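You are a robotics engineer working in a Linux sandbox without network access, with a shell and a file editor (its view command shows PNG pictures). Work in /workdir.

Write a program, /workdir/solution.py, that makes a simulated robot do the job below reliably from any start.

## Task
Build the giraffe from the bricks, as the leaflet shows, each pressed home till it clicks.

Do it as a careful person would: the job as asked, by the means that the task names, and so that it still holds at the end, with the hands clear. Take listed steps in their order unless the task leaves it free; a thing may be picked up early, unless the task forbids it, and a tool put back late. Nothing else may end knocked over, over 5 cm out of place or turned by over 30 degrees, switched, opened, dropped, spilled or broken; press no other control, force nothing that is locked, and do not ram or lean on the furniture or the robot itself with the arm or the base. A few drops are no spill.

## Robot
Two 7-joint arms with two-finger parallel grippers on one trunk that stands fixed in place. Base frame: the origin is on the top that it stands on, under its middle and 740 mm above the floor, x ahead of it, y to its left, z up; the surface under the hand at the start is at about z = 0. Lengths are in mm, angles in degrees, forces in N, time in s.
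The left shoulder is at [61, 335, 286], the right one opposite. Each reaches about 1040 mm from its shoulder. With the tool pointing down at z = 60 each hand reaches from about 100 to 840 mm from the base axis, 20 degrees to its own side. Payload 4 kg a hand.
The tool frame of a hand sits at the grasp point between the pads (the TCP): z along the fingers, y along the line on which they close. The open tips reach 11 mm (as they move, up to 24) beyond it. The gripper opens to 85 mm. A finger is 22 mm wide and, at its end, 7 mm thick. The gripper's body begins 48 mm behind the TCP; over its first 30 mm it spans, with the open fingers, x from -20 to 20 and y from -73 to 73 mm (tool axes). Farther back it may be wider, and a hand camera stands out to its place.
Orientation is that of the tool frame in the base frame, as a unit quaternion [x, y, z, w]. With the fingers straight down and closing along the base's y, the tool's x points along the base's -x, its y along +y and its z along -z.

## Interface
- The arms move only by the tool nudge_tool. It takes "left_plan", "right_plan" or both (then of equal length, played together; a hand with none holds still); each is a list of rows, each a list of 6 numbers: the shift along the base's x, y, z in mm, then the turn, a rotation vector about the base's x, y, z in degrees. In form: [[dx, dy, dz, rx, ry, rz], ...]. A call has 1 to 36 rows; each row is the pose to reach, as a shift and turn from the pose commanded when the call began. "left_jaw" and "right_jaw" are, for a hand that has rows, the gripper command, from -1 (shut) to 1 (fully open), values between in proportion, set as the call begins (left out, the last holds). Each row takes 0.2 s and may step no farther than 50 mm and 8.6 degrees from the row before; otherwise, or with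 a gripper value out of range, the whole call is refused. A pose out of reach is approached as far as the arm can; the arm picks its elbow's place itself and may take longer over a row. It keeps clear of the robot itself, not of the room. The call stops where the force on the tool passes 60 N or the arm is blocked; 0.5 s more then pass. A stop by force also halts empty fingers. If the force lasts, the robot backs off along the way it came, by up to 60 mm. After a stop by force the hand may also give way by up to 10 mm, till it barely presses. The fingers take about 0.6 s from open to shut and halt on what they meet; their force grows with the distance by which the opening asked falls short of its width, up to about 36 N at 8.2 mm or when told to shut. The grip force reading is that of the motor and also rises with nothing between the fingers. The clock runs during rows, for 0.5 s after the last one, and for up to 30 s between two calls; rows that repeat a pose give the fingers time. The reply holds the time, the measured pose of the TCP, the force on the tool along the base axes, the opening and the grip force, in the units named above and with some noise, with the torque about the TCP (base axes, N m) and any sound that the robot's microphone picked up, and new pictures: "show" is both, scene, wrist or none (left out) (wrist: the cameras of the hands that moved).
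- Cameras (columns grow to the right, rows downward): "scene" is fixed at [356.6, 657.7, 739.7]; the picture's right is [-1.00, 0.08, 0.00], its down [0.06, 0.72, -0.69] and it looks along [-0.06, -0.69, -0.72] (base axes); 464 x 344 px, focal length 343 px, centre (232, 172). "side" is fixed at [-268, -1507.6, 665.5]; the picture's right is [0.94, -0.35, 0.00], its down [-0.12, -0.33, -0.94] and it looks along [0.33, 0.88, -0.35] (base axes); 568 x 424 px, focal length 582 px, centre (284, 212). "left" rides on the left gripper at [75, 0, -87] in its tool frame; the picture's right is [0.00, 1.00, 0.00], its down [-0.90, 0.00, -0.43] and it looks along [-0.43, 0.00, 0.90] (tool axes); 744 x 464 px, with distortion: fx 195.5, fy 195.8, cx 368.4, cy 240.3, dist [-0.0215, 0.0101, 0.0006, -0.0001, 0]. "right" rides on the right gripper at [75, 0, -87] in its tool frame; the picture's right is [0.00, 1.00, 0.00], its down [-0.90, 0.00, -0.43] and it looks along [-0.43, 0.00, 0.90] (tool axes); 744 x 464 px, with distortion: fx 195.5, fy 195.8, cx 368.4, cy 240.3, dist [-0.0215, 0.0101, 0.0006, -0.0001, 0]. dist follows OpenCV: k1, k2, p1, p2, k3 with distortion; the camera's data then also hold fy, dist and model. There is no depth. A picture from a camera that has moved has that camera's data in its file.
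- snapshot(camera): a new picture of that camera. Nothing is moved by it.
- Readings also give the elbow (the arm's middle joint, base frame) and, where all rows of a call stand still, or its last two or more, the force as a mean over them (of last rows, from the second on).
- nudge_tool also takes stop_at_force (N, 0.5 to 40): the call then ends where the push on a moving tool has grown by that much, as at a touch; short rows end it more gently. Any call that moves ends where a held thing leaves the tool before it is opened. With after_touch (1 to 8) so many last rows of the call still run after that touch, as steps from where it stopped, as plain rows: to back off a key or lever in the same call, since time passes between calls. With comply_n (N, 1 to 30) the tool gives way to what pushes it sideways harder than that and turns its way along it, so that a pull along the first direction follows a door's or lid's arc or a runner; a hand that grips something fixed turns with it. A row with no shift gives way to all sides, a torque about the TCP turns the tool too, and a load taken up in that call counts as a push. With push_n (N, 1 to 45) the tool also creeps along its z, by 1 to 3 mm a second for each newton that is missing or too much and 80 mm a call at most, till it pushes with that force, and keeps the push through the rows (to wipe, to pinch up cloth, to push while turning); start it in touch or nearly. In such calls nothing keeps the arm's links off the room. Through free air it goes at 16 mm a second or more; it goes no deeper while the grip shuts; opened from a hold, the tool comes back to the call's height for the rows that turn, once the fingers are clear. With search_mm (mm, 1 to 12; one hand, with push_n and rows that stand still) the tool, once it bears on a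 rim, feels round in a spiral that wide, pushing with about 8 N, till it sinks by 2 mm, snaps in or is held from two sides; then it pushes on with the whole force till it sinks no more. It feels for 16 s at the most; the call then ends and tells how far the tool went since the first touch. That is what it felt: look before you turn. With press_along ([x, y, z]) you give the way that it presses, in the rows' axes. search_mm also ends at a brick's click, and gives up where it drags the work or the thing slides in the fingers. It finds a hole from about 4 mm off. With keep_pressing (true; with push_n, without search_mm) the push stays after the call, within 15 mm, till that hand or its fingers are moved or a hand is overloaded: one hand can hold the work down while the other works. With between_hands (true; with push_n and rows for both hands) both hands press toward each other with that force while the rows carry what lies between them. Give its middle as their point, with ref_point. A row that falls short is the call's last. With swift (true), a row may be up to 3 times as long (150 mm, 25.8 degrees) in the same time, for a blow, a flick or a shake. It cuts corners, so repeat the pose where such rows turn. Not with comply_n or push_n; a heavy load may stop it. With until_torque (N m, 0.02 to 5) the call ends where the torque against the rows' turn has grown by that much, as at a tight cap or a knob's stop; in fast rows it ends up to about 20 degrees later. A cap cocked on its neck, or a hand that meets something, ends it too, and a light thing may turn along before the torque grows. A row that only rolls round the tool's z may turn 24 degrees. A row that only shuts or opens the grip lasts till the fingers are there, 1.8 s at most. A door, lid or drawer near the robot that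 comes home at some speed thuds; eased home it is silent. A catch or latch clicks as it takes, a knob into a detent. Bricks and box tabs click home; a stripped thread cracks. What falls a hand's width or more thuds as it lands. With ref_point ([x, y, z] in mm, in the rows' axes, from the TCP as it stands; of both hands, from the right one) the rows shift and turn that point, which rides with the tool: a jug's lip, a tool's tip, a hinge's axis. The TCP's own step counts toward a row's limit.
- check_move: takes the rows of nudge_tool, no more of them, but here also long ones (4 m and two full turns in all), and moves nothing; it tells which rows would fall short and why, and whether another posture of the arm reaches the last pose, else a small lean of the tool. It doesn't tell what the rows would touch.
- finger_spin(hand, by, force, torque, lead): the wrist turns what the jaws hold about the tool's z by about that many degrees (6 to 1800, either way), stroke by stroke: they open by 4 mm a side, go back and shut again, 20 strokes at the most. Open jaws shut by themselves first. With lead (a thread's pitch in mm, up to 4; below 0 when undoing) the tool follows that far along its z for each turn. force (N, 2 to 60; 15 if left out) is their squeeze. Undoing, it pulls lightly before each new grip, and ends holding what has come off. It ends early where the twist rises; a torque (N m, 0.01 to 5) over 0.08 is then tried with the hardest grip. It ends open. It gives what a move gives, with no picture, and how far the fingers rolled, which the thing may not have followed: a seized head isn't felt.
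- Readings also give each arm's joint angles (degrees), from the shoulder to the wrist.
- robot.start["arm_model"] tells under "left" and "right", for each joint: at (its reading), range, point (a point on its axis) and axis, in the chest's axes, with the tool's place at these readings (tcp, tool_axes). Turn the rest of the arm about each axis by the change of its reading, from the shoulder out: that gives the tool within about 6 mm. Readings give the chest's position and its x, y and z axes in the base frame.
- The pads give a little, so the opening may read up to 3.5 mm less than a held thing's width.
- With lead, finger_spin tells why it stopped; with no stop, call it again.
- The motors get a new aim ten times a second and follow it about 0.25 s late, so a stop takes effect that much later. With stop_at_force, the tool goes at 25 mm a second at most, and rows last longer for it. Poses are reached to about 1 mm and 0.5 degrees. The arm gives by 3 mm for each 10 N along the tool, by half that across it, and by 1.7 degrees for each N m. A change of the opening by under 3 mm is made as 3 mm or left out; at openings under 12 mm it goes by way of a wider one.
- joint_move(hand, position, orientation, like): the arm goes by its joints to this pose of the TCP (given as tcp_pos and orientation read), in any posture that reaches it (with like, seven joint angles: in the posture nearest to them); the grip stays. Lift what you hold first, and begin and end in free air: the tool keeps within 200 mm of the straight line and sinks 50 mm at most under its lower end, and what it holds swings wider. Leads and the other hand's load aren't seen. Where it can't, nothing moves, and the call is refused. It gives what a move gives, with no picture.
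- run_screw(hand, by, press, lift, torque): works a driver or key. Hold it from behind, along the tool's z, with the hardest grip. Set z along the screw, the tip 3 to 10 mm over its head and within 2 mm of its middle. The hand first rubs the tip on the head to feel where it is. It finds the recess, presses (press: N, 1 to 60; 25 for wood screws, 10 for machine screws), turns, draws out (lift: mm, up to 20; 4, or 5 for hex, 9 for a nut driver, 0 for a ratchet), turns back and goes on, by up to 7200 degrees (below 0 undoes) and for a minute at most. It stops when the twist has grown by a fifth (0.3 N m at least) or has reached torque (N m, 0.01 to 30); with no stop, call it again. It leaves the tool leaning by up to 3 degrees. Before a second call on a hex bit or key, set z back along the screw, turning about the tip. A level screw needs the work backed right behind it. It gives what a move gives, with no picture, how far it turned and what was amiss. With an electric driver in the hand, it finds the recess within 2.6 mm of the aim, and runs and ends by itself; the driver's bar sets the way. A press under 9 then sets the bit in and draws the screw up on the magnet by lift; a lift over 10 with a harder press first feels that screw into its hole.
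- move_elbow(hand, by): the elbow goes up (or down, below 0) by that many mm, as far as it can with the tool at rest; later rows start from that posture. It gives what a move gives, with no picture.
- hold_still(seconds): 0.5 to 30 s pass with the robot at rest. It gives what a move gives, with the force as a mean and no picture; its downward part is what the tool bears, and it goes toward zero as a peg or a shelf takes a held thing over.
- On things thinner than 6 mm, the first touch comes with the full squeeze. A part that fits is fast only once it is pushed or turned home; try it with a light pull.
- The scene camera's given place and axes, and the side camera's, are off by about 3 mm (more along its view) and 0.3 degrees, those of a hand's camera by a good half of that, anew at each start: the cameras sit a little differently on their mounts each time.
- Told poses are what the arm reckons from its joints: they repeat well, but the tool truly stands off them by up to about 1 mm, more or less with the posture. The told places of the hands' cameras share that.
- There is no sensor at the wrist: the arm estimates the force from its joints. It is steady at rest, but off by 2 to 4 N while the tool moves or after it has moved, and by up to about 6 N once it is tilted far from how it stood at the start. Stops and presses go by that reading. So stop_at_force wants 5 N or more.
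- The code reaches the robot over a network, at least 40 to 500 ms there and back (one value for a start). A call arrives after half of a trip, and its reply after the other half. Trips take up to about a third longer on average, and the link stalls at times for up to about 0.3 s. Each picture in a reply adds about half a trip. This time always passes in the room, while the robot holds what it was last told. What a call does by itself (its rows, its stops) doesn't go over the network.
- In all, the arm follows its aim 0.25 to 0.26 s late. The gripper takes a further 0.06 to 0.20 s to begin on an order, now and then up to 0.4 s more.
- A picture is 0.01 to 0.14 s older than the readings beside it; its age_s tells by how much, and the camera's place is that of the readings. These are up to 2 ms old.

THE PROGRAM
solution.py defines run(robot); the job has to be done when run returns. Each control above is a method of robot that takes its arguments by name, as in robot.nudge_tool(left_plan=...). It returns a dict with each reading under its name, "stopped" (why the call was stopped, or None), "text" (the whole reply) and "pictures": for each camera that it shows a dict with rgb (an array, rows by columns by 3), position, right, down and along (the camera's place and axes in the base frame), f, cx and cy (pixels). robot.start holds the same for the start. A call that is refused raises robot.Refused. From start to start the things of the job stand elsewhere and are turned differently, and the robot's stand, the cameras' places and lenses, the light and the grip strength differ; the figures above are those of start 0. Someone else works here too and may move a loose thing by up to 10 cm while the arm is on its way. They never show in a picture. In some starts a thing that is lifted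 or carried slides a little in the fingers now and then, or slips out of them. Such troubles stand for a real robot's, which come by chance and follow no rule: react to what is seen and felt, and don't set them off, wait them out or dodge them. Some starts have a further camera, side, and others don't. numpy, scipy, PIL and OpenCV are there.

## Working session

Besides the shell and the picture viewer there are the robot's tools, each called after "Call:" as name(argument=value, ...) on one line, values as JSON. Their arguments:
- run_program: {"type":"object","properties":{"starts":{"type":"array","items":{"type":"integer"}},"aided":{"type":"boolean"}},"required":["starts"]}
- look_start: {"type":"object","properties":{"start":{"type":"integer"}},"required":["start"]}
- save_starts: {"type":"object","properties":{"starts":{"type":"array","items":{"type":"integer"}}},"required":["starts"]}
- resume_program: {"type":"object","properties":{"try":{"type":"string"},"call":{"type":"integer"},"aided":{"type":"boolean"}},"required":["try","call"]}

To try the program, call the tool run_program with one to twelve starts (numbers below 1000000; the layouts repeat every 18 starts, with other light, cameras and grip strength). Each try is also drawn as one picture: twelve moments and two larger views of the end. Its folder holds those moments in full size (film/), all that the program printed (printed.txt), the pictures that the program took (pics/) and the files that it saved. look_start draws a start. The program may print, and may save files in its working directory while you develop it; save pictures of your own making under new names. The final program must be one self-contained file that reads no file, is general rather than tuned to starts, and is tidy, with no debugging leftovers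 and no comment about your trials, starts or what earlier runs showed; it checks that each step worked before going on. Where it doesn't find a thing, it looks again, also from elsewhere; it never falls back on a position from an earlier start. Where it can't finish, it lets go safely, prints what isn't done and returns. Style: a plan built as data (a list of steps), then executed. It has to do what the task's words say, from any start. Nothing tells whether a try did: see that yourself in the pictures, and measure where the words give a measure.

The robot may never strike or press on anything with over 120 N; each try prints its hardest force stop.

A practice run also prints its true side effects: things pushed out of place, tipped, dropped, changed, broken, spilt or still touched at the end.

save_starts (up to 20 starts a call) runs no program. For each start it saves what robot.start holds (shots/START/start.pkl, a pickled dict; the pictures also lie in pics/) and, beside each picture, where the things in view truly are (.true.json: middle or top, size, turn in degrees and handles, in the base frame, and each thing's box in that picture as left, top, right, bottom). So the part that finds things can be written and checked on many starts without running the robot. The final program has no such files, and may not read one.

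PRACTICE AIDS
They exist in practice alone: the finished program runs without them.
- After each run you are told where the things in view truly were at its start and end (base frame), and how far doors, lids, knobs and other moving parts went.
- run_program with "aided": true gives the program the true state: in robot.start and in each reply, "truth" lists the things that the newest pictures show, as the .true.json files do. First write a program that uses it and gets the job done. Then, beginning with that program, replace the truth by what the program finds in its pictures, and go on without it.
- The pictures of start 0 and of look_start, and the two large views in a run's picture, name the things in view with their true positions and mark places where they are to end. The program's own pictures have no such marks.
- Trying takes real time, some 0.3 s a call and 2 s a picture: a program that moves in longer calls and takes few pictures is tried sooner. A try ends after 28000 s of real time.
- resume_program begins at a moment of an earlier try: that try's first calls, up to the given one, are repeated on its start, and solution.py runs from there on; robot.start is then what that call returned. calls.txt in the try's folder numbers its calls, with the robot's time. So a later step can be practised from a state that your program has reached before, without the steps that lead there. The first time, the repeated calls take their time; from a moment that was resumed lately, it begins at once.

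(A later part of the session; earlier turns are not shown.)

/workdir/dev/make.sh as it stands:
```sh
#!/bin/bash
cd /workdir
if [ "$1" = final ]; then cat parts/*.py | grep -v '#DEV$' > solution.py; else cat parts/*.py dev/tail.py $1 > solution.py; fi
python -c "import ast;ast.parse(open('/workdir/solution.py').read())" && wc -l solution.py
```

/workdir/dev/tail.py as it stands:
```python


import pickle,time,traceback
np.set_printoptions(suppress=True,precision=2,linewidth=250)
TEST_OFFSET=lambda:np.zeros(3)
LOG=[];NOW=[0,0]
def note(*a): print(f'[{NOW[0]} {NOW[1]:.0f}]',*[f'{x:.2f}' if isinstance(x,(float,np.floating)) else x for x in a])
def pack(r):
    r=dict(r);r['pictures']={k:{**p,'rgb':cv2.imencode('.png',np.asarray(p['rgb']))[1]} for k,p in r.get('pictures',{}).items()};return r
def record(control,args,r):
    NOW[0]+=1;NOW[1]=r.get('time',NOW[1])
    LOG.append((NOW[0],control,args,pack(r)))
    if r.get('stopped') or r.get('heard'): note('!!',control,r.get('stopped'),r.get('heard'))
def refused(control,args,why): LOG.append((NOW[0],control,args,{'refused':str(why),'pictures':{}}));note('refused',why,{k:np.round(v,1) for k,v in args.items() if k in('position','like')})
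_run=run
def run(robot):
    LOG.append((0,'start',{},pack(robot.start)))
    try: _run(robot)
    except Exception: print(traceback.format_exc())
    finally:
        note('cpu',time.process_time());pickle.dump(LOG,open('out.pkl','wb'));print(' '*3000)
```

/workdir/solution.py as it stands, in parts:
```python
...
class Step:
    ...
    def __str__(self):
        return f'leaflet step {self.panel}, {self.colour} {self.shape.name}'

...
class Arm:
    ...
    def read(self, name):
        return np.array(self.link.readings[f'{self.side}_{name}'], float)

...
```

Call:
run_program(starts=[24,28,33,71,20,31], aided=true)

```text
start 24: the program ran to its end; ended at 1715 s after 825 calls; force stops 0; side effects: none; picture: runs/027_start24/film.png
truly, at the start (base frame, mm): green base plate middle [137.0, -88.0, 5.0], turned 72.0 degrees; brown two-by-two brick middle [382.0, -57.0, 12.0], turned 152.0 degrees; brown two-by-two brick middle [209.0, 315.0, 12.0], turned 171.0 degrees; light green two-by-two brick middle [32.0, 89.0, 12.0], turned 120.0 degrees; yellow two-by-two brick middle [308.0, 74.0, 12.0], turned 154.0 degrees; yellow two-by-two brick middle [203.0, 127.0, 12.0], turned 147.0 degrees; light green two-by-two sloped brick middle [211.0, 63.0, 12.0], turned 81.0 degrees; yellow two-by-six brick middle [331.0, 246.0, 12.0], turned -98.0 degrees; yellow two-by-two sloped brick middle [257.0, -32.0, 12.0], turned 152.0 degrees; orange two-by-two brick middle [396.0, -165.0, 12.0], turned -110.0 degrees; yellow two-by-two brick middle [242.0, 407.0, 12.0], turned -57.0 degrees; orange two-by-two brick middle [197.0, -395.0, 12.0], turned 164.0 degrees; yellow two-by-two brick middle [285.0, 136.0, 12.0], turned -89.0 degrees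; orange two-by-two brick middle [443.0, 23.0, 12.0], turned 70.0 degrees; yellow two-by-four brick middle [299.0, -313.0, 12.0], turned 155.0 degrees; brown two-by-two sloped brick middle [20.0, 257.0, 12.0], turned -88.0 degrees
truly, at the end (base frame, mm): green base plate middle [127.0, -95.0, 5.0], turned 74.0 degrees; brown two-by-two brick middle [127.0, -95.0, 18.0], turned -106.0 degrees; brown two-by-two brick middle [110.0, -156.0, 18.0], turned -106.0 degrees; light green two-by-two brick middle [144.0, -33.0, 18.0], turned 164.0 degrees; yellow two-by-two brick middle [127.0, -95.0, 76.0], turned -16.0 degrees; yellow two-by-two brick middle [127.0, -95.0, 37.0], turned 164.0 degrees; light green two-by-two sloped brick middle [144.0, -33.0, 37.0], turned 74.0 degrees; yellow two-by-six brick middle [118.0, -126.0, 57.0], turned -106.0 degrees; yellow two-by-two sloped brick middle [110.0, -157.0, 76.0], turned -106.0 degrees; orange two-by-two brick middle [118.0, -126.0, 76.0], turned 74.0 degrees; yellow two-by-two brick middle [127.0, -95.0, 114.0], turned 74.0 degrees; orange two-by-two brick middle [127.0, -95.0, 133.0], turned 164.0 degrees; yellow two-by-two brick middle [110.0, -156.0, 37.0], turned -106.0 degrees; orange two-by-two brick middle [127.0, -95.0, 95.0], turned 74.0 degrees; yellow two-by-four brick middle [131.0, -80.0, 153.0], turned 75.0 degrees; brown two-by-two sloped brick middle [127.0, -95.0, 172.0], turned 75.0 degrees

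start 28: the program ran to its end; ended at 1959 s after 846 calls; force stops 0; side effects: none; picture: runs/027_start28/film.png
truly, at the start (base frame, mm): green base plate middle [420.0, -56.0, 5.0], turned -169.0 degrees; brown two-by-two brick middle [346.0, 60.0, 12.0], turned 82.0 degrees; brown two-by-two brick middle [68.0, -205.0, 12.0], turned 58.0 degrees; light green two-by-two brick middle [210.0, 159.0, 12.0], turned -132.0 degrees; yellow two-by-two brick middle [240.0, -308.0, 12.0], turned -63.0 degrees; yellow two-by-two brick middle [239.0, -93.0, 12.0], turned 46.0 degrees; light green two-by-two sloped brick middle [777.0, -85.0, 12.0], turned 24.0 degrees; yellow two-by-six brick middle [483.0, -234.0, 12.0], turned 122.0 degrees; yellow two-by-two sloped brick middle [207.0, 82.0, 12.0], turned -9.0 degrees; orange two-by-two brick middle [714.0, -6.0, 12.0], turned -111.0 degrees; yellow two-by-two brick middle [319.0, -234.0, 12.0], turned -112.0 degrees; orange two-by-two brick middle [575.0, -16.0, 12.0], turned 90.0 degrees; yellow two-by-two brick middle [421.0, 71.0, 12.0], turned -57.0 degrees; orange two-by-two brick middle [164.0, 17.0, 12.0], turned -68.0 degrees; yellow two-by-four brick middle [682.0, -122.0, 12.0], turned -148.0 degrees; brown two-by-two sloped brick middle [555.0, 113.0, 12.0], turned -159.0 degrees
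truly, at the end (base frame, mm): green base plate middle [419.0, -57.0, 5.0], turned -168.0 degrees; brown two-by-two brick middle [357.0, -71.0, 18.0], turned 102.0 degrees; brown two-by-two brick middle [419.0, -57.0, 18.0], turned 102.0 degrees; light green two-by-two brick middle [482.0, -44.0, 18.0], turned 102.0 degrees; yellow two-by-two brick middle [419.0, -57.0, 37.0], turned -78.0 degrees; yellow two-by-two brick middle [419.0, -57.0, 114.0], turned -78.0 degrees; light green two-by-two sloped brick middle [482.0, -44.0, 37.0], turned 12.0 degrees; yellow two-by-six brick middle [388.0, -64.0, 57.0], turned 12.0 degrees; yellow two-by-two sloped brick middle [357.0, -71.0, 76.0], turned -168.0 degrees; orange two-by-two brick middle [419.0, -57.0, 95.0], turned -78.0 degrees; yellow two-by-two brick middle [419.0, -57.0, 76.0], turned -168.0 degrees; orange two-by-two brick middle [388.0, -64.0, 76.0], turned 102.0 degrees; yellow two-by-two brick middle [357.0, -71.0, 37.0], turned -78.0 degrees; orange two-by-two brick middle [420.0, -57.0, 133.0], turned 12.0 degrees; yellow two-by-four brick middle [435.0, -53.0, 152.0], turned 12.0 degrees; brown two-by-two sloped brick middle [420.0, -57.0, 172.0], turned 12.0 degrees

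start 33: the program ran to its end; ended at 2218 s after 893 calls; force stops 0; side effects: none; picture: runs/027_start33/film.png
truly, at the start (base frame, mm): green base plate middle [216.0, -34.0, 5.0], turned -70.0 degrees; brown two-by-two brick middle [219.0, 183.0, 12.0], turned 88.0 degrees; brown two-by-two brick middle [307.0, 261.0, 12.0], turned 69.0 degrees; light green two-by-two brick middle [490.0, 186.0, 12.0], turned -3.0 degrees; yellow two-by-two brick middle [330.0, -33.0, 12.0], turned -176.0 degrees; yellow two-by-two brick middle [460.0, 104.0, 12.0], turned 120.0 degrees; light green two-by-two sloped brick middle [238.0, -323.0, 12.0], turned -146.0 degrees; yellow two-by-six brick middle [293.0, 157.0, 12.0], turned -112.0 degrees; yellow two-by-two sloped brick middle [342.0, -115.0, 12.0], turned 24.0 degrees; orange two-by-two brick middle [414.0, -125.0, 12.0], turned -178.0 degrees; yellow two-by-two brick middle [412.0, 183.0, 12.0], turned -98.0 degrees; orange two-by-two brick middle [220.0, -238.0, 12.0], turned 15.0 degrees; yellow two-by-two brick middle [439.0, 29.0, 12.0], turned 107.0 degrees; orange two-by-two brick middle [203.0, 275.0, 12.0], turned -47.0 degrees; yellow two-by-four brick middle [290.0, -246.0, 12.0], turned 135.0 degrees; brown two-by-two sloped brick middle [426.0, 267.0, 12.0], turned 177.0 degrees
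truly, at the end (base frame, mm): green base plate middle [215.0, -35.0, 5.0], turned -70.0 degrees; brown two-by-two brick middle [215.0, -35.0, 18.0], turned 110.0 degrees; brown two-by-two brick middle [237.0, -95.0, 18.0], turned 20.0 degrees; light green two-by-two brick middle [193.0, 25.0, 18.0], turned -70.0 degrees; yellow two-by-two brick middle [237.0, -95.0, 37.0], turned -160.0 degrees; yellow two-by-two brick middle [215.0, -35.0, 114.0], turned -160.0 degrees; light green two-by-two sloped brick middle [194.0, 25.0, 37.0], turned 110.0 degrees; yellow two-by-six brick middle [226.0, -65.0, 57.0], turned -70.0 degrees; yellow two-by-two sloped brick middle [237.0, -95.0, 76.0], turned -70.0 degrees; orange two-by-two brick middle [215.0, -35.0, 95.0], turned -160.0 degrees; yellow two-by-two brick middle [215.0, -35.0, 76.0], turned -70.0 degrees; orange two-by-two brick middle [216.0, -35.0, 133.0], turned 110.0 degrees; yellow two-by-two brick middle [215.0, -35.0, 37.0], turned 110.0 degrees; orange two-by-two brick middle [226.0, -65.0, 76.0], turned -70.0 degrees; yellow two-by-four brick middle [210.0, -20.0, 153.0], turned -70.0 degrees; brown two-by-two sloped brick middle [216.0, -34.0, 172.0], turned 110.0 degrees

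start 71: the program ran to its end; ended at 2074 s after 1036 calls; force stops 0; side effects: none; picture: runs/027_start71/film.png
truly, at the start (base frame, mm): green base plate middle [384.0, 96.0, 5.0], turned 174.0 degrees; brown two-by-two brick middle [590.0, -47.0, 12.0], turned 8.0 degrees; brown two-by-two brick middle [500.0, -68.0, 12.0], turned 144.0 degrees; light green two-by-two brick middle [839.0, -155.0, 12.0], turned -151.0 degrees; yellow two-by-two brick middle [709.0, 43.0, 12.0], turned -153.0 degrees; yellow two-by-two brick middle [778.0, 46.0, 12.0], turned 36.0 degrees; light green two-by-two sloped brick middle [392.0, -96.0, 12.0], turned 168.0 degrees; yellow two-by-six brick middle [595.0, 65.0, 12.0], turned 66.0 degrees; yellow two-by-two sloped brick middle [759.0, -102.0, 12.0], turned 78.0 degrees; orange two-by-two brick middle [394.0, 240.0, 12.0], turned 83.0 degrees; yellow two-by-two brick middle [782.0, 156.0, 12.0], turned 131.0 degrees; orange two-by-two brick middle [135.0, 25.0, 12.0], turned -9.0 degrees; yellow two-by-two brick middle [219.0, -17.0, 12.0], turned -137.0 degrees; orange two-by-two brick middle [691.0, 209.0, 12.0], turned 109.0 degrees; yellow two-by-four brick middle [187.0, 112.0, 12.0], turned -63.0 degrees; brown two-by-two sloped brick middle [721.0, 108.0, 12.0], turned -107.0 degrees
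truly, at the end (base frame, mm): green base plate middle [387.0, 93.0, 5.0], turned 174.0 degrees; brown two-by-two brick middle [387.0, 93.0, 18.0], turned -6.0 degrees; brown two-by-two brick middle [450.0, 87.0, 18.0], turned 174.0 degrees; light green two-by-two brick middle [323.0, 100.0, 18.0], turned -96.0 degrees; yellow two-by-two brick middle [387.0, 93.0, 76.0], turned -96.0 degrees; yellow two-by-two brick middle [387.0, 93.0, 37.0], turned 84.0 degrees; light green two-by-two sloped brick middle [323.0, 100.0, 37.0], turned 174.0 degrees; yellow two-by-six brick middle [418.0, 90.0, 57.0], turned 174.0 degrees; yellow two-by-two sloped brick middle [450.0, 87.0, 76.0], turned -6.0 degrees; orange two-by-two brick middle [419.0, 90.0, 76.0], turned 84.0 degrees; yellow two-by-two brick middle [387.0, 93.0, 114.0], turned 174.0 degrees; orange two-by-two brick middle [387.0, 93.0, 133.0], turned 84.0 degrees; yellow two-by-two brick middle [450.0, 87.0, 37.0], turned 174.0 degrees; orange two-by-two brick middle [387.0, 93.0, 95.0], turned -6.0 degrees; yellow two-by-four brick middle [371.0, 95.0, 153.0], turned 174.0 degrees; brown two-by-two sloped brick middle [387.0, 93.0, 172.0], turned 174.0 degrees

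start 20: the program ran to its end; ended at 2638 s after 1035 calls; force stops 0; side effects: none; picture: runs/027_start20/film.png
truly, at the start (base frame, mm): green base plate middle [229.0, -5.0, 5.0], turned 81.0 degrees; brown two-by-two brick middle [337.0, 104.0, 12.0], turned -117.0 degrees; brown two-by-two brick middle [322.0, 397.0, 12.0], turned 6.0 degrees; light green two-by-two brick middle [239.0, 240.0, 12.0], turned 3.0 degrees; yellow two-by-two brick middle [273.0, -165.0, 12.0], turned 40.0 degrees; yellow two-by-two brick middle [401.0, 47.0, 12.0], turned -4.0 degrees; light green two-by-two sloped brick middle [344.0, -125.0, 12.0], turned 57.0 degrees; yellow two-by-six brick middle [106.0, 177.0, 12.0], turned -162.0 degrees; yellow two-by-two sloped brick middle [148.0, -166.0, 12.0], turned -88.0 degrees; orange two-by-two brick middle [120.0, -228.0, 12.0], turned 89.0 degrees; yellow two-by-two brick middle [213.0, 368.0, 12.0], turned -147.0 degrees; orange two-by-two brick middle [404.0, -164.0, 12.0], turned -99.0 degrees; yellow two-by-two brick middle [214.0, -271.0, 12.0], turned -98.0 degrees; orange two-by-two brick middle [84.0, 60.0, 12.0], turned 11.0 degrees; yellow two-by-four brick middle [298.0, -247.0, 12.0], turned -56.0 degrees; brown two-by-two sloped brick middle [278.0, 136.0, 12.0], turned -115.0 degrees
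truly, at the end (base frame, mm): green base plate middle [227.0, -14.0, 5.0], turned 79.0 degrees; brown two-by-two brick middle [215.0, -77.0, 18.0], turned 169.0 degrees; brown two-by-two brick middle [227.0, -14.0, 18.0], turned -101.0 degrees; light green two-by-two brick middle [239.0, 49.0, 18.0], turned 79.0 degrees; yellow two-by-two brick middle [227.0, -14.0, 37.0], turned 79.0 degrees; yellow two-by-two brick middle [215.0, -77.0, 37.0], turned -11.0 degrees; light green two-by-two sloped brick middle [239.0, 49.0, 37.0], turned 79.0 degrees; yellow two-by-six brick middle [221.0, -45.0, 57.0], turned 79.0 degrees; yellow two-by-two sloped brick middle [215.0, -77.0, 76.0], turned -101.0 degrees; orange two-by-two brick middle [221.0, -45.0, 76.0], turned 79.0 degrees; yellow two-by-two brick middle [227.0, -14.0, 76.0], turned 169.0 degrees; orange two-by-two brick middle [227.0, -14.0, 95.0], turned -101.0 degrees; yellow two-by-two brick middle [227.0, -14.0, 114.0], turned 169.0 degrees; orange two-by-two brick middle [227.0, -14.0, 133.0], turned -11.0 degrees; yellow two-by-four brick middle [230.0, 2.0, 153.0], turned 79.0 degrees; brown two-by-two sloped brick middle [227.0, -14.0, 172.0], turned 79.0 degrees

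start 31: the program ran to its end; ended at 1873 s after 905 calls; force stops 0; side effects: none; picture: runs/027_start31/film.png
truly, at the start (base frame, mm): green base plate middle [260.0, -24.0, 5.0], turned -174.0 degrees; brown two-by-two brick middle [354.0, 181.0, 12.0], turned -26.0 degrees; brown two-by-two brick middle [472.0, 223.0, 12.0], turned 67.0 degrees; light green two-by-two brick middle [190.0, 119.0, 12.0], turned -93.0 degrees; yellow two-by-two brick middle [218.0, 381.0, 12.0], turned -112.0 degrees; yellow two-by-two brick middle [316.0, 76.0, 12.0], turned 2.0 degrees; light green two-by-two sloped brick middle [363.0, -291.0, 12.0], turned -113.0 degrees; yellow two-by-six brick middle [460.0, 13.0, 12.0], turned -159.0 degrees; yellow two-by-two sloped brick middle [396.0, 257.0, 12.0], turned 125.0 degrees; orange two-by-two brick middle [293.0, -203.0, 12.0], turned -35.0 degrees; yellow two-by-two brick middle [170.0, 212.0, 12.0], turned -92.0 degrees; orange two-by-two brick middle [388.0, -164.0, 12.0], turned -89.0 degrees; yellow two-by-two brick middle [122.0, -164.0, 12.0], turned -78.0 degrees; orange two-by-two brick middle [460.0, 411.0, 12.0], turned -135.0 degrees; yellow two-by-four brick middle [245.0, -351.0, 12.0], turned 121.0 degrees; brown two-by-two sloped brick middle [119.0, 236.0, 12.0], turned -3.0 degrees
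truly, at the end (base frame, mm): green base plate middle [263.0, -21.0, 5.0], turned -172.0 degrees; brown two-by-two brick middle [263.0, -21.0, 18.0], turned -172.0 degrees; brown two-by-two brick middle [200.0, -31.0, 18.0], turned 8.0 degrees; light green two-by-two brick middle [327.0, -12.0, 18.0], turned -82.0 degrees; yellow two-by-two brick middle [263.0, -21.0, 114.0], turned 8.0 degrees; yellow two-by-two brick middle [200.0, -31.0, 37.0], turned 8.0 degrees; light green two-by-two sloped brick middle [327.0, -12.0, 37.0], turned 8.0 degrees; yellow two-by-six brick middle [232.0, -26.0, 57.0], turned -172.0 degrees; yellow two-by-two sloped brick middle [200.0, -31.0, 76.0], turned -172.0 degrees; orange two-by-two brick middle [232.0, -26.0, 76.0], turned 8.0 degrees; yellow two-by-two brick middle [263.0, -21.0, 76.0], turned -172.0 degrees; orange two-by-two brick middle [263.0, -21.0, 95.0], turned -82.0 degrees; yellow two-by-two brick middle [263.0, -21.0, 37.0], turned -82.0 degrees; orange two-by-two brick middle [263.0, -21.0, 133.0], turned 8.0 degrees; yellow two-by-four brick middle [279.0, -19.0, 153.0], turned -172.0 degrees; brown two-by-two sloped brick middle [263.0, -21.0, 172.0], turned 8.0 degrees
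```

```bash
cd /workdir; ls runs | tail -8; for r in runs/027_*; do echo "== $r drops $(grep -c DROP $r/printed.txt) clicks $(grep -o 'click' $r/printed.txt | wc -l) pops $(grep -o ' pop' $r/printed.txt | wc -l) tracebacks $(grep -c Traceback $r/printed.txt)"; grep -vE "^\[|^ *$|injected drop" $r/printed.txt | sed 's/leaflet step //' | cut -c1-130; done; tail -5 solution.py
```

```text
026_start192
026_start196
027_start20
027_start24
027_start28
027_start31
027_start33
027_start71
== runs/027_start20 drops 9 clicks 15 pops 0 tracebacks 0
4, yellow 2x6 brick: the brick could not be taken
4, yellow 2x6 brick: the brick could not be taken
4, yellow 2x6 brick: the brick could not be taken
6, orange 2x2 brick: the right arm finds no free way
The giraffe is built.
== runs/027_start24 drops 9 clicks 15 pops 0 tracebacks 0
3, yellow 2x2 brick: the right hand fell short
8, orange 2x2 brick: the left hand fell short
The giraffe is built.
== runs/027_start28 drops 7 clicks 15 pops 0 tracebacks 0
5, yellow sloped brick: the brick has slid too far in the fingers
5, yellow sloped brick: the brick has slid too far in the fingers
The giraffe is built.
== runs/027_start31 drops 9 clicks 15 pops 0 tracebacks 0
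3, lime sloped brick: stopped (left hand): the held thing left the tool; the commanded pose is now the measured one
5, yellow 2x2 brick: stopped (left hand): the held thing left the tool; the commanded pose is now the measured one
8, orange 2x2 brick: stopped (left hand): the held thing left the tool; the commanded pose is now the measured one
10, brown sloped brick: stopped (left hand): the held thing left the tool; the commanded pose is now the measured one
The giraffe is built.
== runs/027_start33 drops 9 clicks 15 pops 0 tracebacks 0
4, yellow 2x6 brick: the right arm finds no free way
9, yellow 2x4 brick: the left arm finds no free way
The giraffe is built.
== runs/027_start71 drops 6 clicks 15 pops 0 tracebacks 0
4, yellow 2x6 brick: the brick could not be taken
6, orange 2x2 brick: stopped (left hand): the held thing left the tool; the commanded pose is now the measured one
6, orange 2x2 brick: stopped in row 3 (right hand): the held thing left the tool; the commanded pose is now the measured one
7, yellow 2x2 brick: stopped (left hand): the held thing left the tool; the commanded pose is now the measured one
The giraffe is built.
            except Trouble: pass
            note('DROP',step,arm.pose.p)
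            raise Trouble('injected drop')
    _approach(self,step,stop)
Builder.approach=_drop_approach
```

```bash
cd /workdir; dev/make.sh final; wc -l solution.py; grep -nE "note\(|record\(|DEV|TEST|truth" solution.py; python3 -c "import ast;ast.parse(open('solution.py').read());print('ok')"; python3 -m pyflakes solution.py 2>&1 | head; awk 'length>118' solution.py | wc -l; cp -r parts parts_v8; cp solution.py solution_final_v8.py
```

```text
2263 solution.py
2263 solution.py
ok
python3.13: No module named pyflakes
0
```

```bash
cd /workdir; sed -n 1,520p solution.py
```

```text
"""Build the leaflet's giraffe on the base plate.

The job is the list PLAN. For each brick in it the robot looks, picks the brick up, lines it up
with the studs by the hand camera, presses it home and checks the seat.
Lengths are in mm, angles in degrees, forces in N.
"""
import itertools
from collections import Counter, namedtuple
from contextlib import suppress
from dataclasses import dataclass, replace
from functools import cached_property, lru_cache

import cv2
import numpy as np
from scipy.spatial.transform import Rotation


# ---------------------------------------------------------------------------------------------
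# The plan
# ---------------------------------------------------------------------------------------------

STUD_PITCH, STUD_HEIGHT, BRICK_HEIGHT, PLATE_HEIGHT = 16.0, 4.3, 19.2, 6.4


@dataclass(frozen=True)
class Shape:
    name: str
    length: int                 # studs along its x
    width: int = 2
    height: float = BRICK_HEIGHT
    sloped: bool = False        # the slope runs down toward +x

    @property
    def size(self):
        return np.array([self.length * STUD_PITCH - 0.2, self.width * STUD_PITCH - 0.2, self.height])

    @property
    def same_turns(self):
        """Turns about z that leave the shape as it is."""
        return (0,) if self.sloped else (0, 90, 180, 270) if self.length == self.width else (0, 180)


SQUARE = Shape('2x2 brick', 2)
SLOPE = Shape('sloped brick', 2, sloped=True)
FOUR = Shape('2x4 brick', 4)
SIX = Shape('2x6 brick', 6)
PLATE = Shape('base plate', 12, 6, PLATE_HEIGHT)


@dataclass(frozen=True)
class Step:
    """One brick on the plate's two middle rows. The plate's x points the way the giraffe looks."""
    panel: int
    colour: str
    shape: Shape
    along: int          # its middle, in studs from the plate's middle
    level: int
    yaw: int = 0
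    hold_at: int = 0    # where to hold and press it, in studs from its own middle

    def __str__(self):
        return f'leaflet step {self.panel}, {self.colour} {self.shape.name}'

    @property
    def seat(self):
        return Pose.flat(self.along * STUD_PITCH, 0, PLATE_HEIGHT + self.level * BRICK_HEIGHT, self.yaw)

    def bears(self, other):
        return (other.level == self.level + 1
                and abs(other.along - self.along) < (other.shape.length + self.shape.length) / 2)


PLAN = [
    Step(2, 'brown', SQUARE, along=-4, level=0),
    Step(2, 'brown', SQUARE, along=0, level=0),
    Step(2, 'lime', SQUARE, along=4, level=0),
    Step(3, 'yellow', SQUARE, along=-4, level=1),
    Step(3, 'yellow', SQUARE, along=0, level=1),
    Step(3, 'lime', SLOPE, along=4, level=1),
    Step(4, 'yellow', SIX, along=-2, level=2),
    Step(5, 'orange', SQUARE, along=-2, level=3),
    Step(5, 'yellow', SLOPE, along=-4, level=3, yaw=180),
    Step(5, 'yellow', SQUARE, along=0, level=3),
    Step(6, 'orange', SQUARE, along=0, level=4),
    Step(7, 'yellow', SQUARE, along=0, level=5),
    Step(8, 'orange', SQUARE, along=0, level=6),
    Step(9, 'yellow', FOUR, along=1, level=7, hold_at=-1),
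    Step(10, 'brown', SLOPE, along=0, level=8),
]


# ---------------------------------------------------------------------------------------------
# Geometry
# ---------------------------------------------------------------------------------------------

UP = np.array([0.0, 0.0, 1.0])


def unit(v):
    v = np.asarray(v, float)
    return v / np.maximum(np.linalg.norm(v, axis=-1, keepdims=True), 1e-9)


def turn(axis, degrees):
    """Rotation matrix about the x, y or z axis."""
    return Rotation.from_euler(axis, degrees, degrees=True).as_matrix()


def rotvec(matrix):
    return Rotation.from_matrix(matrix).as_rotvec(degrees=True)


@dataclass(frozen=True, eq=False)
class Pose:
    """A rigid placement: position p and rotation matrix R."""
    p: np.ndarray
    R: np.ndarray

    @staticmethod
    def flat(x, y, z=0.0, yaw=0.0):
        return Pose(np.array([x, y, z], float), turn('z', yaw))

    def __matmul__(self, other):
        return Pose(self.p + self.R @ other.p, self.R @ other.R)

    def inverse(self):
        return Pose(-self.R.T @ self.p, self.R.T)

    def apply(self, points):
        return np.asarray(points, float) @ self.R.T + self.p

    def shifted(self, by):
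        return Pose(self.p + by, self.R)

    def turned(self, rot, pivot):
        """Turned by rot about a point that is given in its own frame."""
        return Pose(self.apply(pivot) - rot @ self.R @ pivot, rot @ self.R)

    def near(self, other, distance=15.0, angle=13.0):
        return (np.linalg.norm(self.p - other.p) < distance
                and np.linalg.norm(rotvec(self.R @ other.R.T)) < angle)

    def towards(self, other, share):
        step = Rotation.from_rotvec(share * rotvec(other.R @ self.R.T), degrees=True).as_matrix()
        return Pose(self.p + share * (other.p - self.p), step @ self.R)

    @property
    def yaw(self):
        return float(np.degrees(np.arctan2(self.R[1, 0], self.R[0, 0])))


def tool_down(yaw, pitch=0.0):
    """Fingers down; the hand looks along yaw and its fingers lean that way by pitch."""
    return turn('z', yaw) @ turn('y', 180.0 - pitch)


def gap(a, b):
    """Distance between two places on the table."""
    return float(np.hypot(a[0] - b[0], a[1] - b[1]))


@dataclass(eq=False)
class Box:
    pose: Pose
    half: np.ndarray

    def distance(self, points):
        over = np.abs((points - self.pose.p) @ self.pose.R) - self.half
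        return np.linalg.norm(np.maximum(over, 0), axis=-1) + np.minimum(over.max(-1), 0)


@dataclass(eq=False)
class Capsule:
    a: np.ndarray
    b: np.ndarray
    radius: float

    def distance(self, points):
        axis, offset = np.subtract(self.b, self.a), points - self.a
        share = np.clip((offset * axis).sum(-1) / (axis * axis).sum(-1), 0, 1)
        return np.linalg.norm(offset - share[..., None] * axis, axis=-1) - self.radius


# ---------------------------------------------------------------------------------------------
# The robot's body: kinematics, clearance, routes
# ---------------------------------------------------------------------------------------------

TRUNK = [Capsule((0, 0, -20), (0, 0, 15), 52), Capsule((0, 0, 0), (0, 0, 100), 38),
         Box(Pose.flat(-25, 0, 103), np.array([100, 30, 18])),
         Capsule((-5, 0, 115), (-145, 0, 660), 22), Capsule((-140, 0, 660), (-90, 0, 850), 75)]

# Balls (x, y, z, radius) in the tool frame that cover the hand behind the fingers.
HAND_BALLS = np.array(
    [(0, 0, z, 42) for z in range(-280, -119, 32)]
    + [(0, 0, -100, 36), (0, -18, -72, 26), (0, 18, -72, 26), (-43, 0, -96, 22), (-43, 0, -116, 22),
       (55, 0, -116, 14), (82, -9, -100, 21), (82, 9, -100, 21),
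       (58, -30, -156, 24), (58, 0, -156, 24), (58, 30, -156, 24)], float)
HAND_CAMERA = np.array([75.0, 0, -87])
JOINT_MARGIN = np.array([6, 6, 6, 4, 6, 5, 5])


def tip_reach(opening):
    """How far the finger tips stand beyond the TCP; they swing on a link as they close."""
    return float(np.sqrt(57.0 ** 2 - (opening / 2 - 5) ** 2) - 32.5)


def finger_balls(opening):
    y, z = opening / 2, tip_reach(opening)
    one = ([(x, y + 3.5, z - 4, 4.5) for x in (-7.5, 0, 7.5)]
           + [(x, y + 4, z - back, 6) for x in (-6, 6) for back in (13, 23, 33)]
           + [(x, y + 14, z - 46, 14) for x in (-6, 6)]
           + [(0, y / 2 + 32, z - 64, 21), (0, y / 2 + 28, -72, 21)])
    return np.array(one + [(x, -y, z, r) for x, y, z, r in one], float)


class Chain:
    """Kinematics of one arm, for many postures at once."""

    def __init__(self, model, chest):
        self.at = np.array(model['at'])
        self.low, self.high = np.array(model['range']).T + np.outer([1, -1], JOINT_MARGIN)
        self.points = chest.apply(model['point'])
        self.axes = unit(model['axis']) @ chest.R.T
        self.tool = chest @ Pose(np.array(model['tcp']),
                                 Rotation.from_matrix(np.array(model['tool_axes']).T).as_matrix())
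        self.foot = self.points[0] * [1, 1, 0]
        self.column = Capsule(self.foot, self.foot + UP * self.points[1, 2], 58)

    def forward(self, q):
        """Joint places, joint axes, TCP places and tool rotations of the postures q."""
        angles = np.radians(np.atleast_2d(q) - self.at)
        count = len(angles)
        rot, shift = np.tile(np.eye(3), (count, 1, 1)), np.zeros((count, 3))
        points, axes = np.empty((2, count, 7, 3))
        for i, (point, axis) in enumerate(zip(self.points, self.axes)):
            points[:, i], axes[:, i] = rot @ point + shift, rot @ axis
            cross, angle = np.cross(np.eye(3), axis), angles[:, i, None, None]
            rot = rot @ (np.eye(3) + np.sin(angle) * cross + (1 - np.cos(angle)) * (cross @ cross))
            shift = points[:, i] - rot @ point
        return points, axes, rot @ self.tool.p + shift, rot @ self.tool.R

    def pose(self, q):
        _, _, place, rot = self.forward(q)
        return Pose(place[0], rot[0])

    def solve(self, places, rots, seeds, keep_swivel=False, rounds=40):
        """Postures near the seeds that reach the poses, and which of them do."""
        q, lever = np.array(seeds, float), 250.0
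        for _ in range(rounds):
            points, axes, place, rot = self.forward(q)
            twist = Rotation.from_matrix(rots @ rot.transpose(0, 2, 1)).as_rotvec()
            error = np.hstack([places - place, lever * twist])
            reached = np.linalg.norm(error, axis=1) < 0.3
            if reached.all():
                break
            jac = np.concatenate([np.cross(axes, place[:, None] - points), lever * axes], 2)
            if keep_swivel:
                jac[:, 2] = 0
            normal = jac.transpose(0, 2, 1) @ jac + 50 * np.eye(6)
            step = np.degrees(jac @ np.linalg.solve(normal, error[..., None]))[..., 0]
            q += step / np.maximum(1, np.abs(step).max(1, keepdims=True) / 20)
            q[:, 3] = np.clip(q[:, 3], self.low[3], self.high[3])
            if keep_swivel:
                q = (q + 180) % 360 - 180
        return q, reached & ((q >= self.low) & (q <= self.high)).all(1)

    def postures(self, pose):
        """The elbow-up postures that reach a pose, the plainest first."""
        wrist = pose.apply(self.tool.inverse().apply(self.points[5]))
        span = np.linalg.norm(wrist - self.points[1])
        if not 235 < span < 740:
            return []
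        heading = np.degrees(np.arctan2(*(wrist - self.foot)[1::-1])) * self.axes[0, 2]
        seeds = np.array([(heading, span / 12, swivel, 200 - span / 4.2, 0, bend, 0)
                          for swivel in (0, 25, -25) for bend in (45, -45)])
        _, axes, _, rot = self.forward(seeds)
        side = rot[:, :, 1]
        seeds[:, 6] = np.degrees(np.arctan2((np.cross(side, pose.R[:, 1]) * axes[:, 6]).sum(1),
                                            side @ pose.R[:, 1]))
        q, good = self.solve(pose.p, pose.R, seeds, keep_swivel=True)
        found = []
        for one in sorted(q[good], key=self.strain):
            if all(np.abs(one - other).max() > 5 for other in found):
                found.append(one)
        return found

    def strain(self, q):
        """How awkward a posture is: twisted, or near the ends of its joints."""
        room = np.minimum(q - self.low, self.high - q)
        return abs(q[2]) / 25 + abs(q[4]) / 60 + (np.maximum(0, 1 - room / 14) ** 2).sum() * 3

    def follow(self, q, poses):
        """Postures along a short way of the tool, or None where a joint runs out."""
        way, good = self.solve(np.array([pose.p for pose in poses]),
                               np.array([pose.R for pose in poses]), [q] * len(poses), rounds=15)
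        return way if good.all() else None

    def capsules(self, q):
        """The arm as an obstacle to the other one."""
        (points,), _, (place,), (rot,) = self.forward(q)
        return [self.column, Capsule(points[1], points[3], 68), Capsule(points[3], points[5], 55),
                Capsule(points[5], place - 140 * rot[:, 2], 50),
                Capsule(place - 120 * rot[:, 2], place - 60 * rot[:, 2], 105)]

    def clearance(self, q, tool_balls, obstacles):
        """For each posture, the free space round the arm and round each of the tool's balls."""
        points, _, place, rot = self.forward(q)
        shares = np.linspace(0, 1, 7)[:, None]
        upper = points[:, None, 1] + shares[2:] * (points[:, None, 3] - points[:, None, 1])
        fore = points[:, None, 3] + shares[1:] * (points[:, None, 5] - points[:, None, 3])
        hand = place[:, None] + tool_balls[:, :3] @ rot.transpose(0, 2, 1)
        centres = np.concatenate([upper, fore, hand], 1)
        radii = np.r_[[60] * 5, [52] * 6, tool_balls[:, 3]]
        free = centres[..., 2].copy()
        for obstacle in obstacles:
            free = np.minimum(free, obstacle.distance(centres))
        own = np.minimum(self.column.distance(hand),
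                         Capsule(points[:, None, 1], points[:, None, 3], 55).distance(hand))
        free[:, 11:] = np.minimum(free[:, 11:], own)
        return free - radii

    def route(self, start, goal, tool_balls, obstacles, rng):
        """Waypoints of a free way through joint space that is short and low, or None."""
        ends = self.clearance(np.array([start, goal]), tool_balls, obstacles)
        needed = np.minimum(ends.min(0) - 3, 25)

        def line(a, b):
            return np.linspace(a, b, int(np.abs(a - b).max() / 2) + 3)

        def free(a, b):
            return all((self.clearance(q, tool_balls, obstacles) >= needed).all()
                       for q in (line(a, b)[::6], line(a, b)))

        def near(q, scale):
            spread = scale * np.array([25, 25, 8, 25, 15, 25, 30])
            lean_back = np.array([0, -0.6, 0, 0, 0, 0, 0])
            return np.clip(q + spread * (rng.normal(size=7) + lean_back), self.low, self.high)

        def cost(way):
            q = np.vstack([np.linspace(a, b, 10) for a, b in zip(way, way[1:])])
            places, room = self.forward(q)[2], self.clearance(q, tool_balls, obstacles).min(1)
            steps = np.linalg.norm(np.diff(places, axis=0), axis=1) + 2 * np.abs(np.diff(q, axis=0)).max(1)
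            return steps @ (1 + places[1:, 2] / 300 + np.maximum(0, 35 - room[1:]) / 15)

        def tightened(way):
            least = cost(way)
            for i in rng.integers(1, len(way) - 1, 70):
                straight = way[i - 1] + rng.uniform() * (way[i + 1] - way[i - 1])
                via = near(way[i] + rng.uniform(0, 0.4) * (straight - way[i]), rng.uniform(0, 0.2))
                other = [*way[:i], via, *way[i + 1:]]
                dear = cost(other)
                if dear < least and free(way[i - 1], via) and free(via, way[i + 1]):
                    way, least = other, dear
            return way

        if free(start, goal):
            return [goal]
        ways, outs, ins = [], [], []
        for attempt in range(400):
            via = near(start + rng.uniform() * (goal - start), rng.uniform(0.2, 1.5))
            leaves, arrives = free(start, via), free(via, goal)
            if leaves and arrives:
                ways.append([start, via, goal])
            elif leaves:
                outs.append(via)
                ways += [[start, via, other, goal] for other in ins[-4:] if free(via, other)]
            elif arrives:
                ins.append(via)
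                ways += [[start, other, via, goal] for other in outs[-4:] if free(other, via)]
            if len(ways) >= 8 or (ways and attempt > 60):
                break
        return tightened(min(ways, key=cost))[1:] if ways else None

    def split(self, start, goal):
        """Cut a joint move into pieces along which the tool stays near a straight line."""
        _, _, places, _ = self.forward(np.linspace(start, goal, 15))
        stray = Capsule(places[0], places[-1] + 1e-3, 0).distance(places).max()
        sink = min(places[0, 2], places[-1, 2]) - places[:, 2].min()
        if stray < 150 and sink < 35:
            return [goal]
        middle = (start + goal) / 2
        return self.split(start, middle) + self.split(middle, goal)



# ---------------------------------------------------------------------------------------------
# Pictures
# ---------------------------------------------------------------------------------------------

def ramp(x, low, high):
    return np.clip((x - low) / (high - low), 0, 1)


def sample(image, pixels):
    """Bilinear values of an image at pixel places of any shape; zero outside."""
    flat = np.asarray(pixels, np.float32).reshape(-1, 2)
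    count = len(flat)
    grid = np.resize(flat, (count // 512 + 1, 512, 2))
    values = cv2.remap(image, grid, None, cv2.INTER_LINEAR, borderMode=cv2.BORDER_CONSTANT)
    return values.reshape(-1, *image.shape[2:])[:count].reshape(pixels.shape[:-1] + image.shape[2:])


class View:
    """One picture with its camera."""

    def __init__(self, picture):
        self.rgb = np.asarray(picture['rgb'], np.float32)
        axes = np.array([picture['right'], picture['down'], picture['along']]).T
        self.pose = Pose(np.array(picture['position'], float),
                         Rotation.from_matrix(axes).as_matrix())
        self.focal = np.array([picture['f'], picture.get('fy', picture['f'])])
        self.centre = np.array([picture['cx'], picture['cy']]) - 0.5
        self.dist = np.array(picture.get('dist', np.zeros(5)), float)
        self.size = np.array(self.rgb.shape[1::-1])

    def project(self, points):
        local = (points - self.pose.p) @ self.pose.R
        depth = np.maximum(local[..., 2], 1e-3)
        x, y = np.clip(local[..., 0] / depth, -4, 4), np.clip(local[..., 1] / depth, -4, 4)
        k1, k2, p1, p2, k3 = self.dist
        r2 = x * x + y * y
        radial = 1 + r2 * (k1 + r2 * (k2 + r2 * k3))
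        bent = np.stack([x * radial + 2 * p1 * x * y + p2 * (r2 + 2 * x * x),
                         y * radial + 2 * p2 * x * y + p1 * (r2 + 2 * y * y)], -1)
        return bent * self.focal + self.centre

    def meet(self, pixels, height):
        """Where the rays of these pixels meet the level plane at that height."""
        bent = (np.asarray(pixels, float).reshape(-1, 1, 2) - self.centre) / self.focal
        straight = cv2.undistortPoints(bent, np.eye(3), self.dist)[:, 0]
        rays = np.c_[straight, np.ones(len(straight))] @ self.pose.R.T
        return self.pose.p + rays * (height - self.pose.p[2]) / np.minimum(rays[:, 2:], -1e-3)

    @cached_property
    def colours(self):
        """For each colour, how well each pixel fits it (0 to 1), judged against the table's wood."""
        smooth = cv2.GaussianBlur(self.rgb, (0, 0), 0.8)
        red, green, blue = cv2.split(np.log(smooth + 6))
        warm, deep = red - green, green - blue
        wood = (warm > 0.08) & (warm < 0.5) & (deep > 0.15) & (deep < 0.9) & (red > 4.2) & (red < 5.54)
        wood = wood if wood.any() else ~wood
        warm, deep, light = (plane - np.median(plane[wood]) for plane in (warm, deep, red))
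        rust = cv2.GaussianBlur(warm - 0.42 * deep, (0, 0), 0.8)
        vivid = ramp(deep + light.clip(None, 0), 0.25, 0.6) * ramp(light, -1.1, -0.8)
        reddish = ramp(warm + smooth[..., 1] / 420, 0.49, 0.59)     # bright light pales the hue
        gleaming = ramp(light, 0.0, 0.2)
        lime = ramp(-warm, 0.14, 0.25) * ramp(warm, -0.8, -0.6) * ramp(deep + 0.4 * warm, 0.1, 0.35)
        chestnut = ramp(rust - 0.03 * ramp(light, -0.4, -0.1), 0.05, 0.13) * ramp(deep, -0.4, -0.25)
        olive = ramp(-rust, 0.1, 0.18) * ramp(warm, -0.3, -0.15) * ramp(-light, 0.45, 0.65)     # lit by the plate
        return {
            'yellow': vivid * (1 - reddish) * ramp(warm, -0.22, -0.12),
            'orange': np.maximum(vivid * reddish, gleaming * ramp(rust, 0.08, 0.16)),
            'brown': (1 - vivid) * (1 - gleaming) * np.maximum(chestnut, olive * ramp(deep, 0.05, 0.2))
            * ramp(-deep, -1.1, -0.8),
            'lime': lime,
            'green': ramp(-warm, 0.35, 0.55) * (1 - lime),
            'paper': ramp(-deep, 0.15, 0.27) * ramp(light, -0.5, -0.2) * ramp(warm, -0.5, -0.35),
            'wood': ramp(-np.abs(rust), -0.12, -0.06) * ramp(-np.abs(deep), -0.25, -0.15)
            * ramp(light, -1.2, -0.9)}

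    @cached_property
    def slopes(self):
        """The colour picture's derivatives along its columns and rows: 2 x 3 planes."""
        smooth = cv2.GaussianBlur(self.rgb, (0, 0), 0.6)
        return [cv2.Scharr(smooth, cv2.CV_32F, *order, scale=1 / 32) for order in ((1, 0), (0, 1))]

    @cached_property
    def grain(self):
        """The direction of edges as (cos, sin) of the doubled angle, long where they are clear."""
        dx, dy = self.slopes
        xx, yy, xy = (dx * dx).sum(2), (dy * dy).sum(2), (dx * dy).sum(2)
        floor = (2.0 + 0.02 * cv2.GaussianBlur(self.rgb.max(2), (0, 0), 2)) ** 2
        scale = floor + cv2.GaussianBlur(xx + yy, (0, 0), 1.2) / 2 + (xx + yy) / 2
        return cv2.GaussianBlur(np.dstack([(xx - yy) / scale, 2 * xy / scale]), (0, 0), 0.6)


def search(score, best, stages):
    """Climb to the best parameters on ever finer grids; a stage is (steps, steps to each side)."""
    for steps, counts in stages:
        grid = np.array(list(itertools.product(*(range(-n, n + 1) for n in counts))))
        tried = best + grid * steps
        scores = score(tried)
        best = tried[scores.argmax()]
    return best, float(scores.max())


def spread_flat(points, params):
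    """The points, turned about z and shifted along the table by each row (x, y, yaw)."""
    rots = Rotation.from_euler('z', params[:, 2], degrees=True).as_matrix()
    return points @ rots.transpose(0, 2, 1) + (params * [1, 1, 0])[:, None]


# ---------------------------------------------------------------------------------------------
# The leaflet's stand and the walls, which the arms have to keep off
# ---------------------------------------------------------------------------------------------

SHEET_WIDTH, SHEET_HEIGHT, SHEET_SLANT = 420.0, 297.0, 60.0


def on_sheet(sideways, upward):
    """Points of the sheet in the stand's frame (middle of the lower edge, x into the stand)."""
    side, up = np.array(list(itertools.product(sideways, upward)), float).T
    return np.c_[up * np.cos(np.radians(SHEET_SLANT)), side, up * np.sin(np.radians(SHEET_SLANT))]


def find_leaflet(views):
    """The stand's pose: white sheet, wood before and beside it, green plan in its last panel."""
    marks = [(on_sheet(np.linspace(-203, 203, 8), (8, 70, 130, 210, 285)), {'paper': 1, 'wood': -1}),
             (on_sheet(np.linspace(-200, 200, 9), (0,)) - [12, 0, 0], {'paper': -2, 'wood': 1}),
             (on_sheet((-222, 222), (15, 50, 90, 140)), {'paper': -0.7, 'wood': 1}),
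             (on_sheet((-175, -150, -125), (30, 60)), {'green': 2})]
    layers = [(view, points, sum(weight * view.colours[name] for name, weight in weights.items()))
              for view in views for points, weights in marks]

    def score(params):
        return sum(sample(image, view.project(spread_flat(points, params))).sum(1)
                   for view, points, image in layers)

    guesses = []
    for yaw in range(-125, 126, 10):
```

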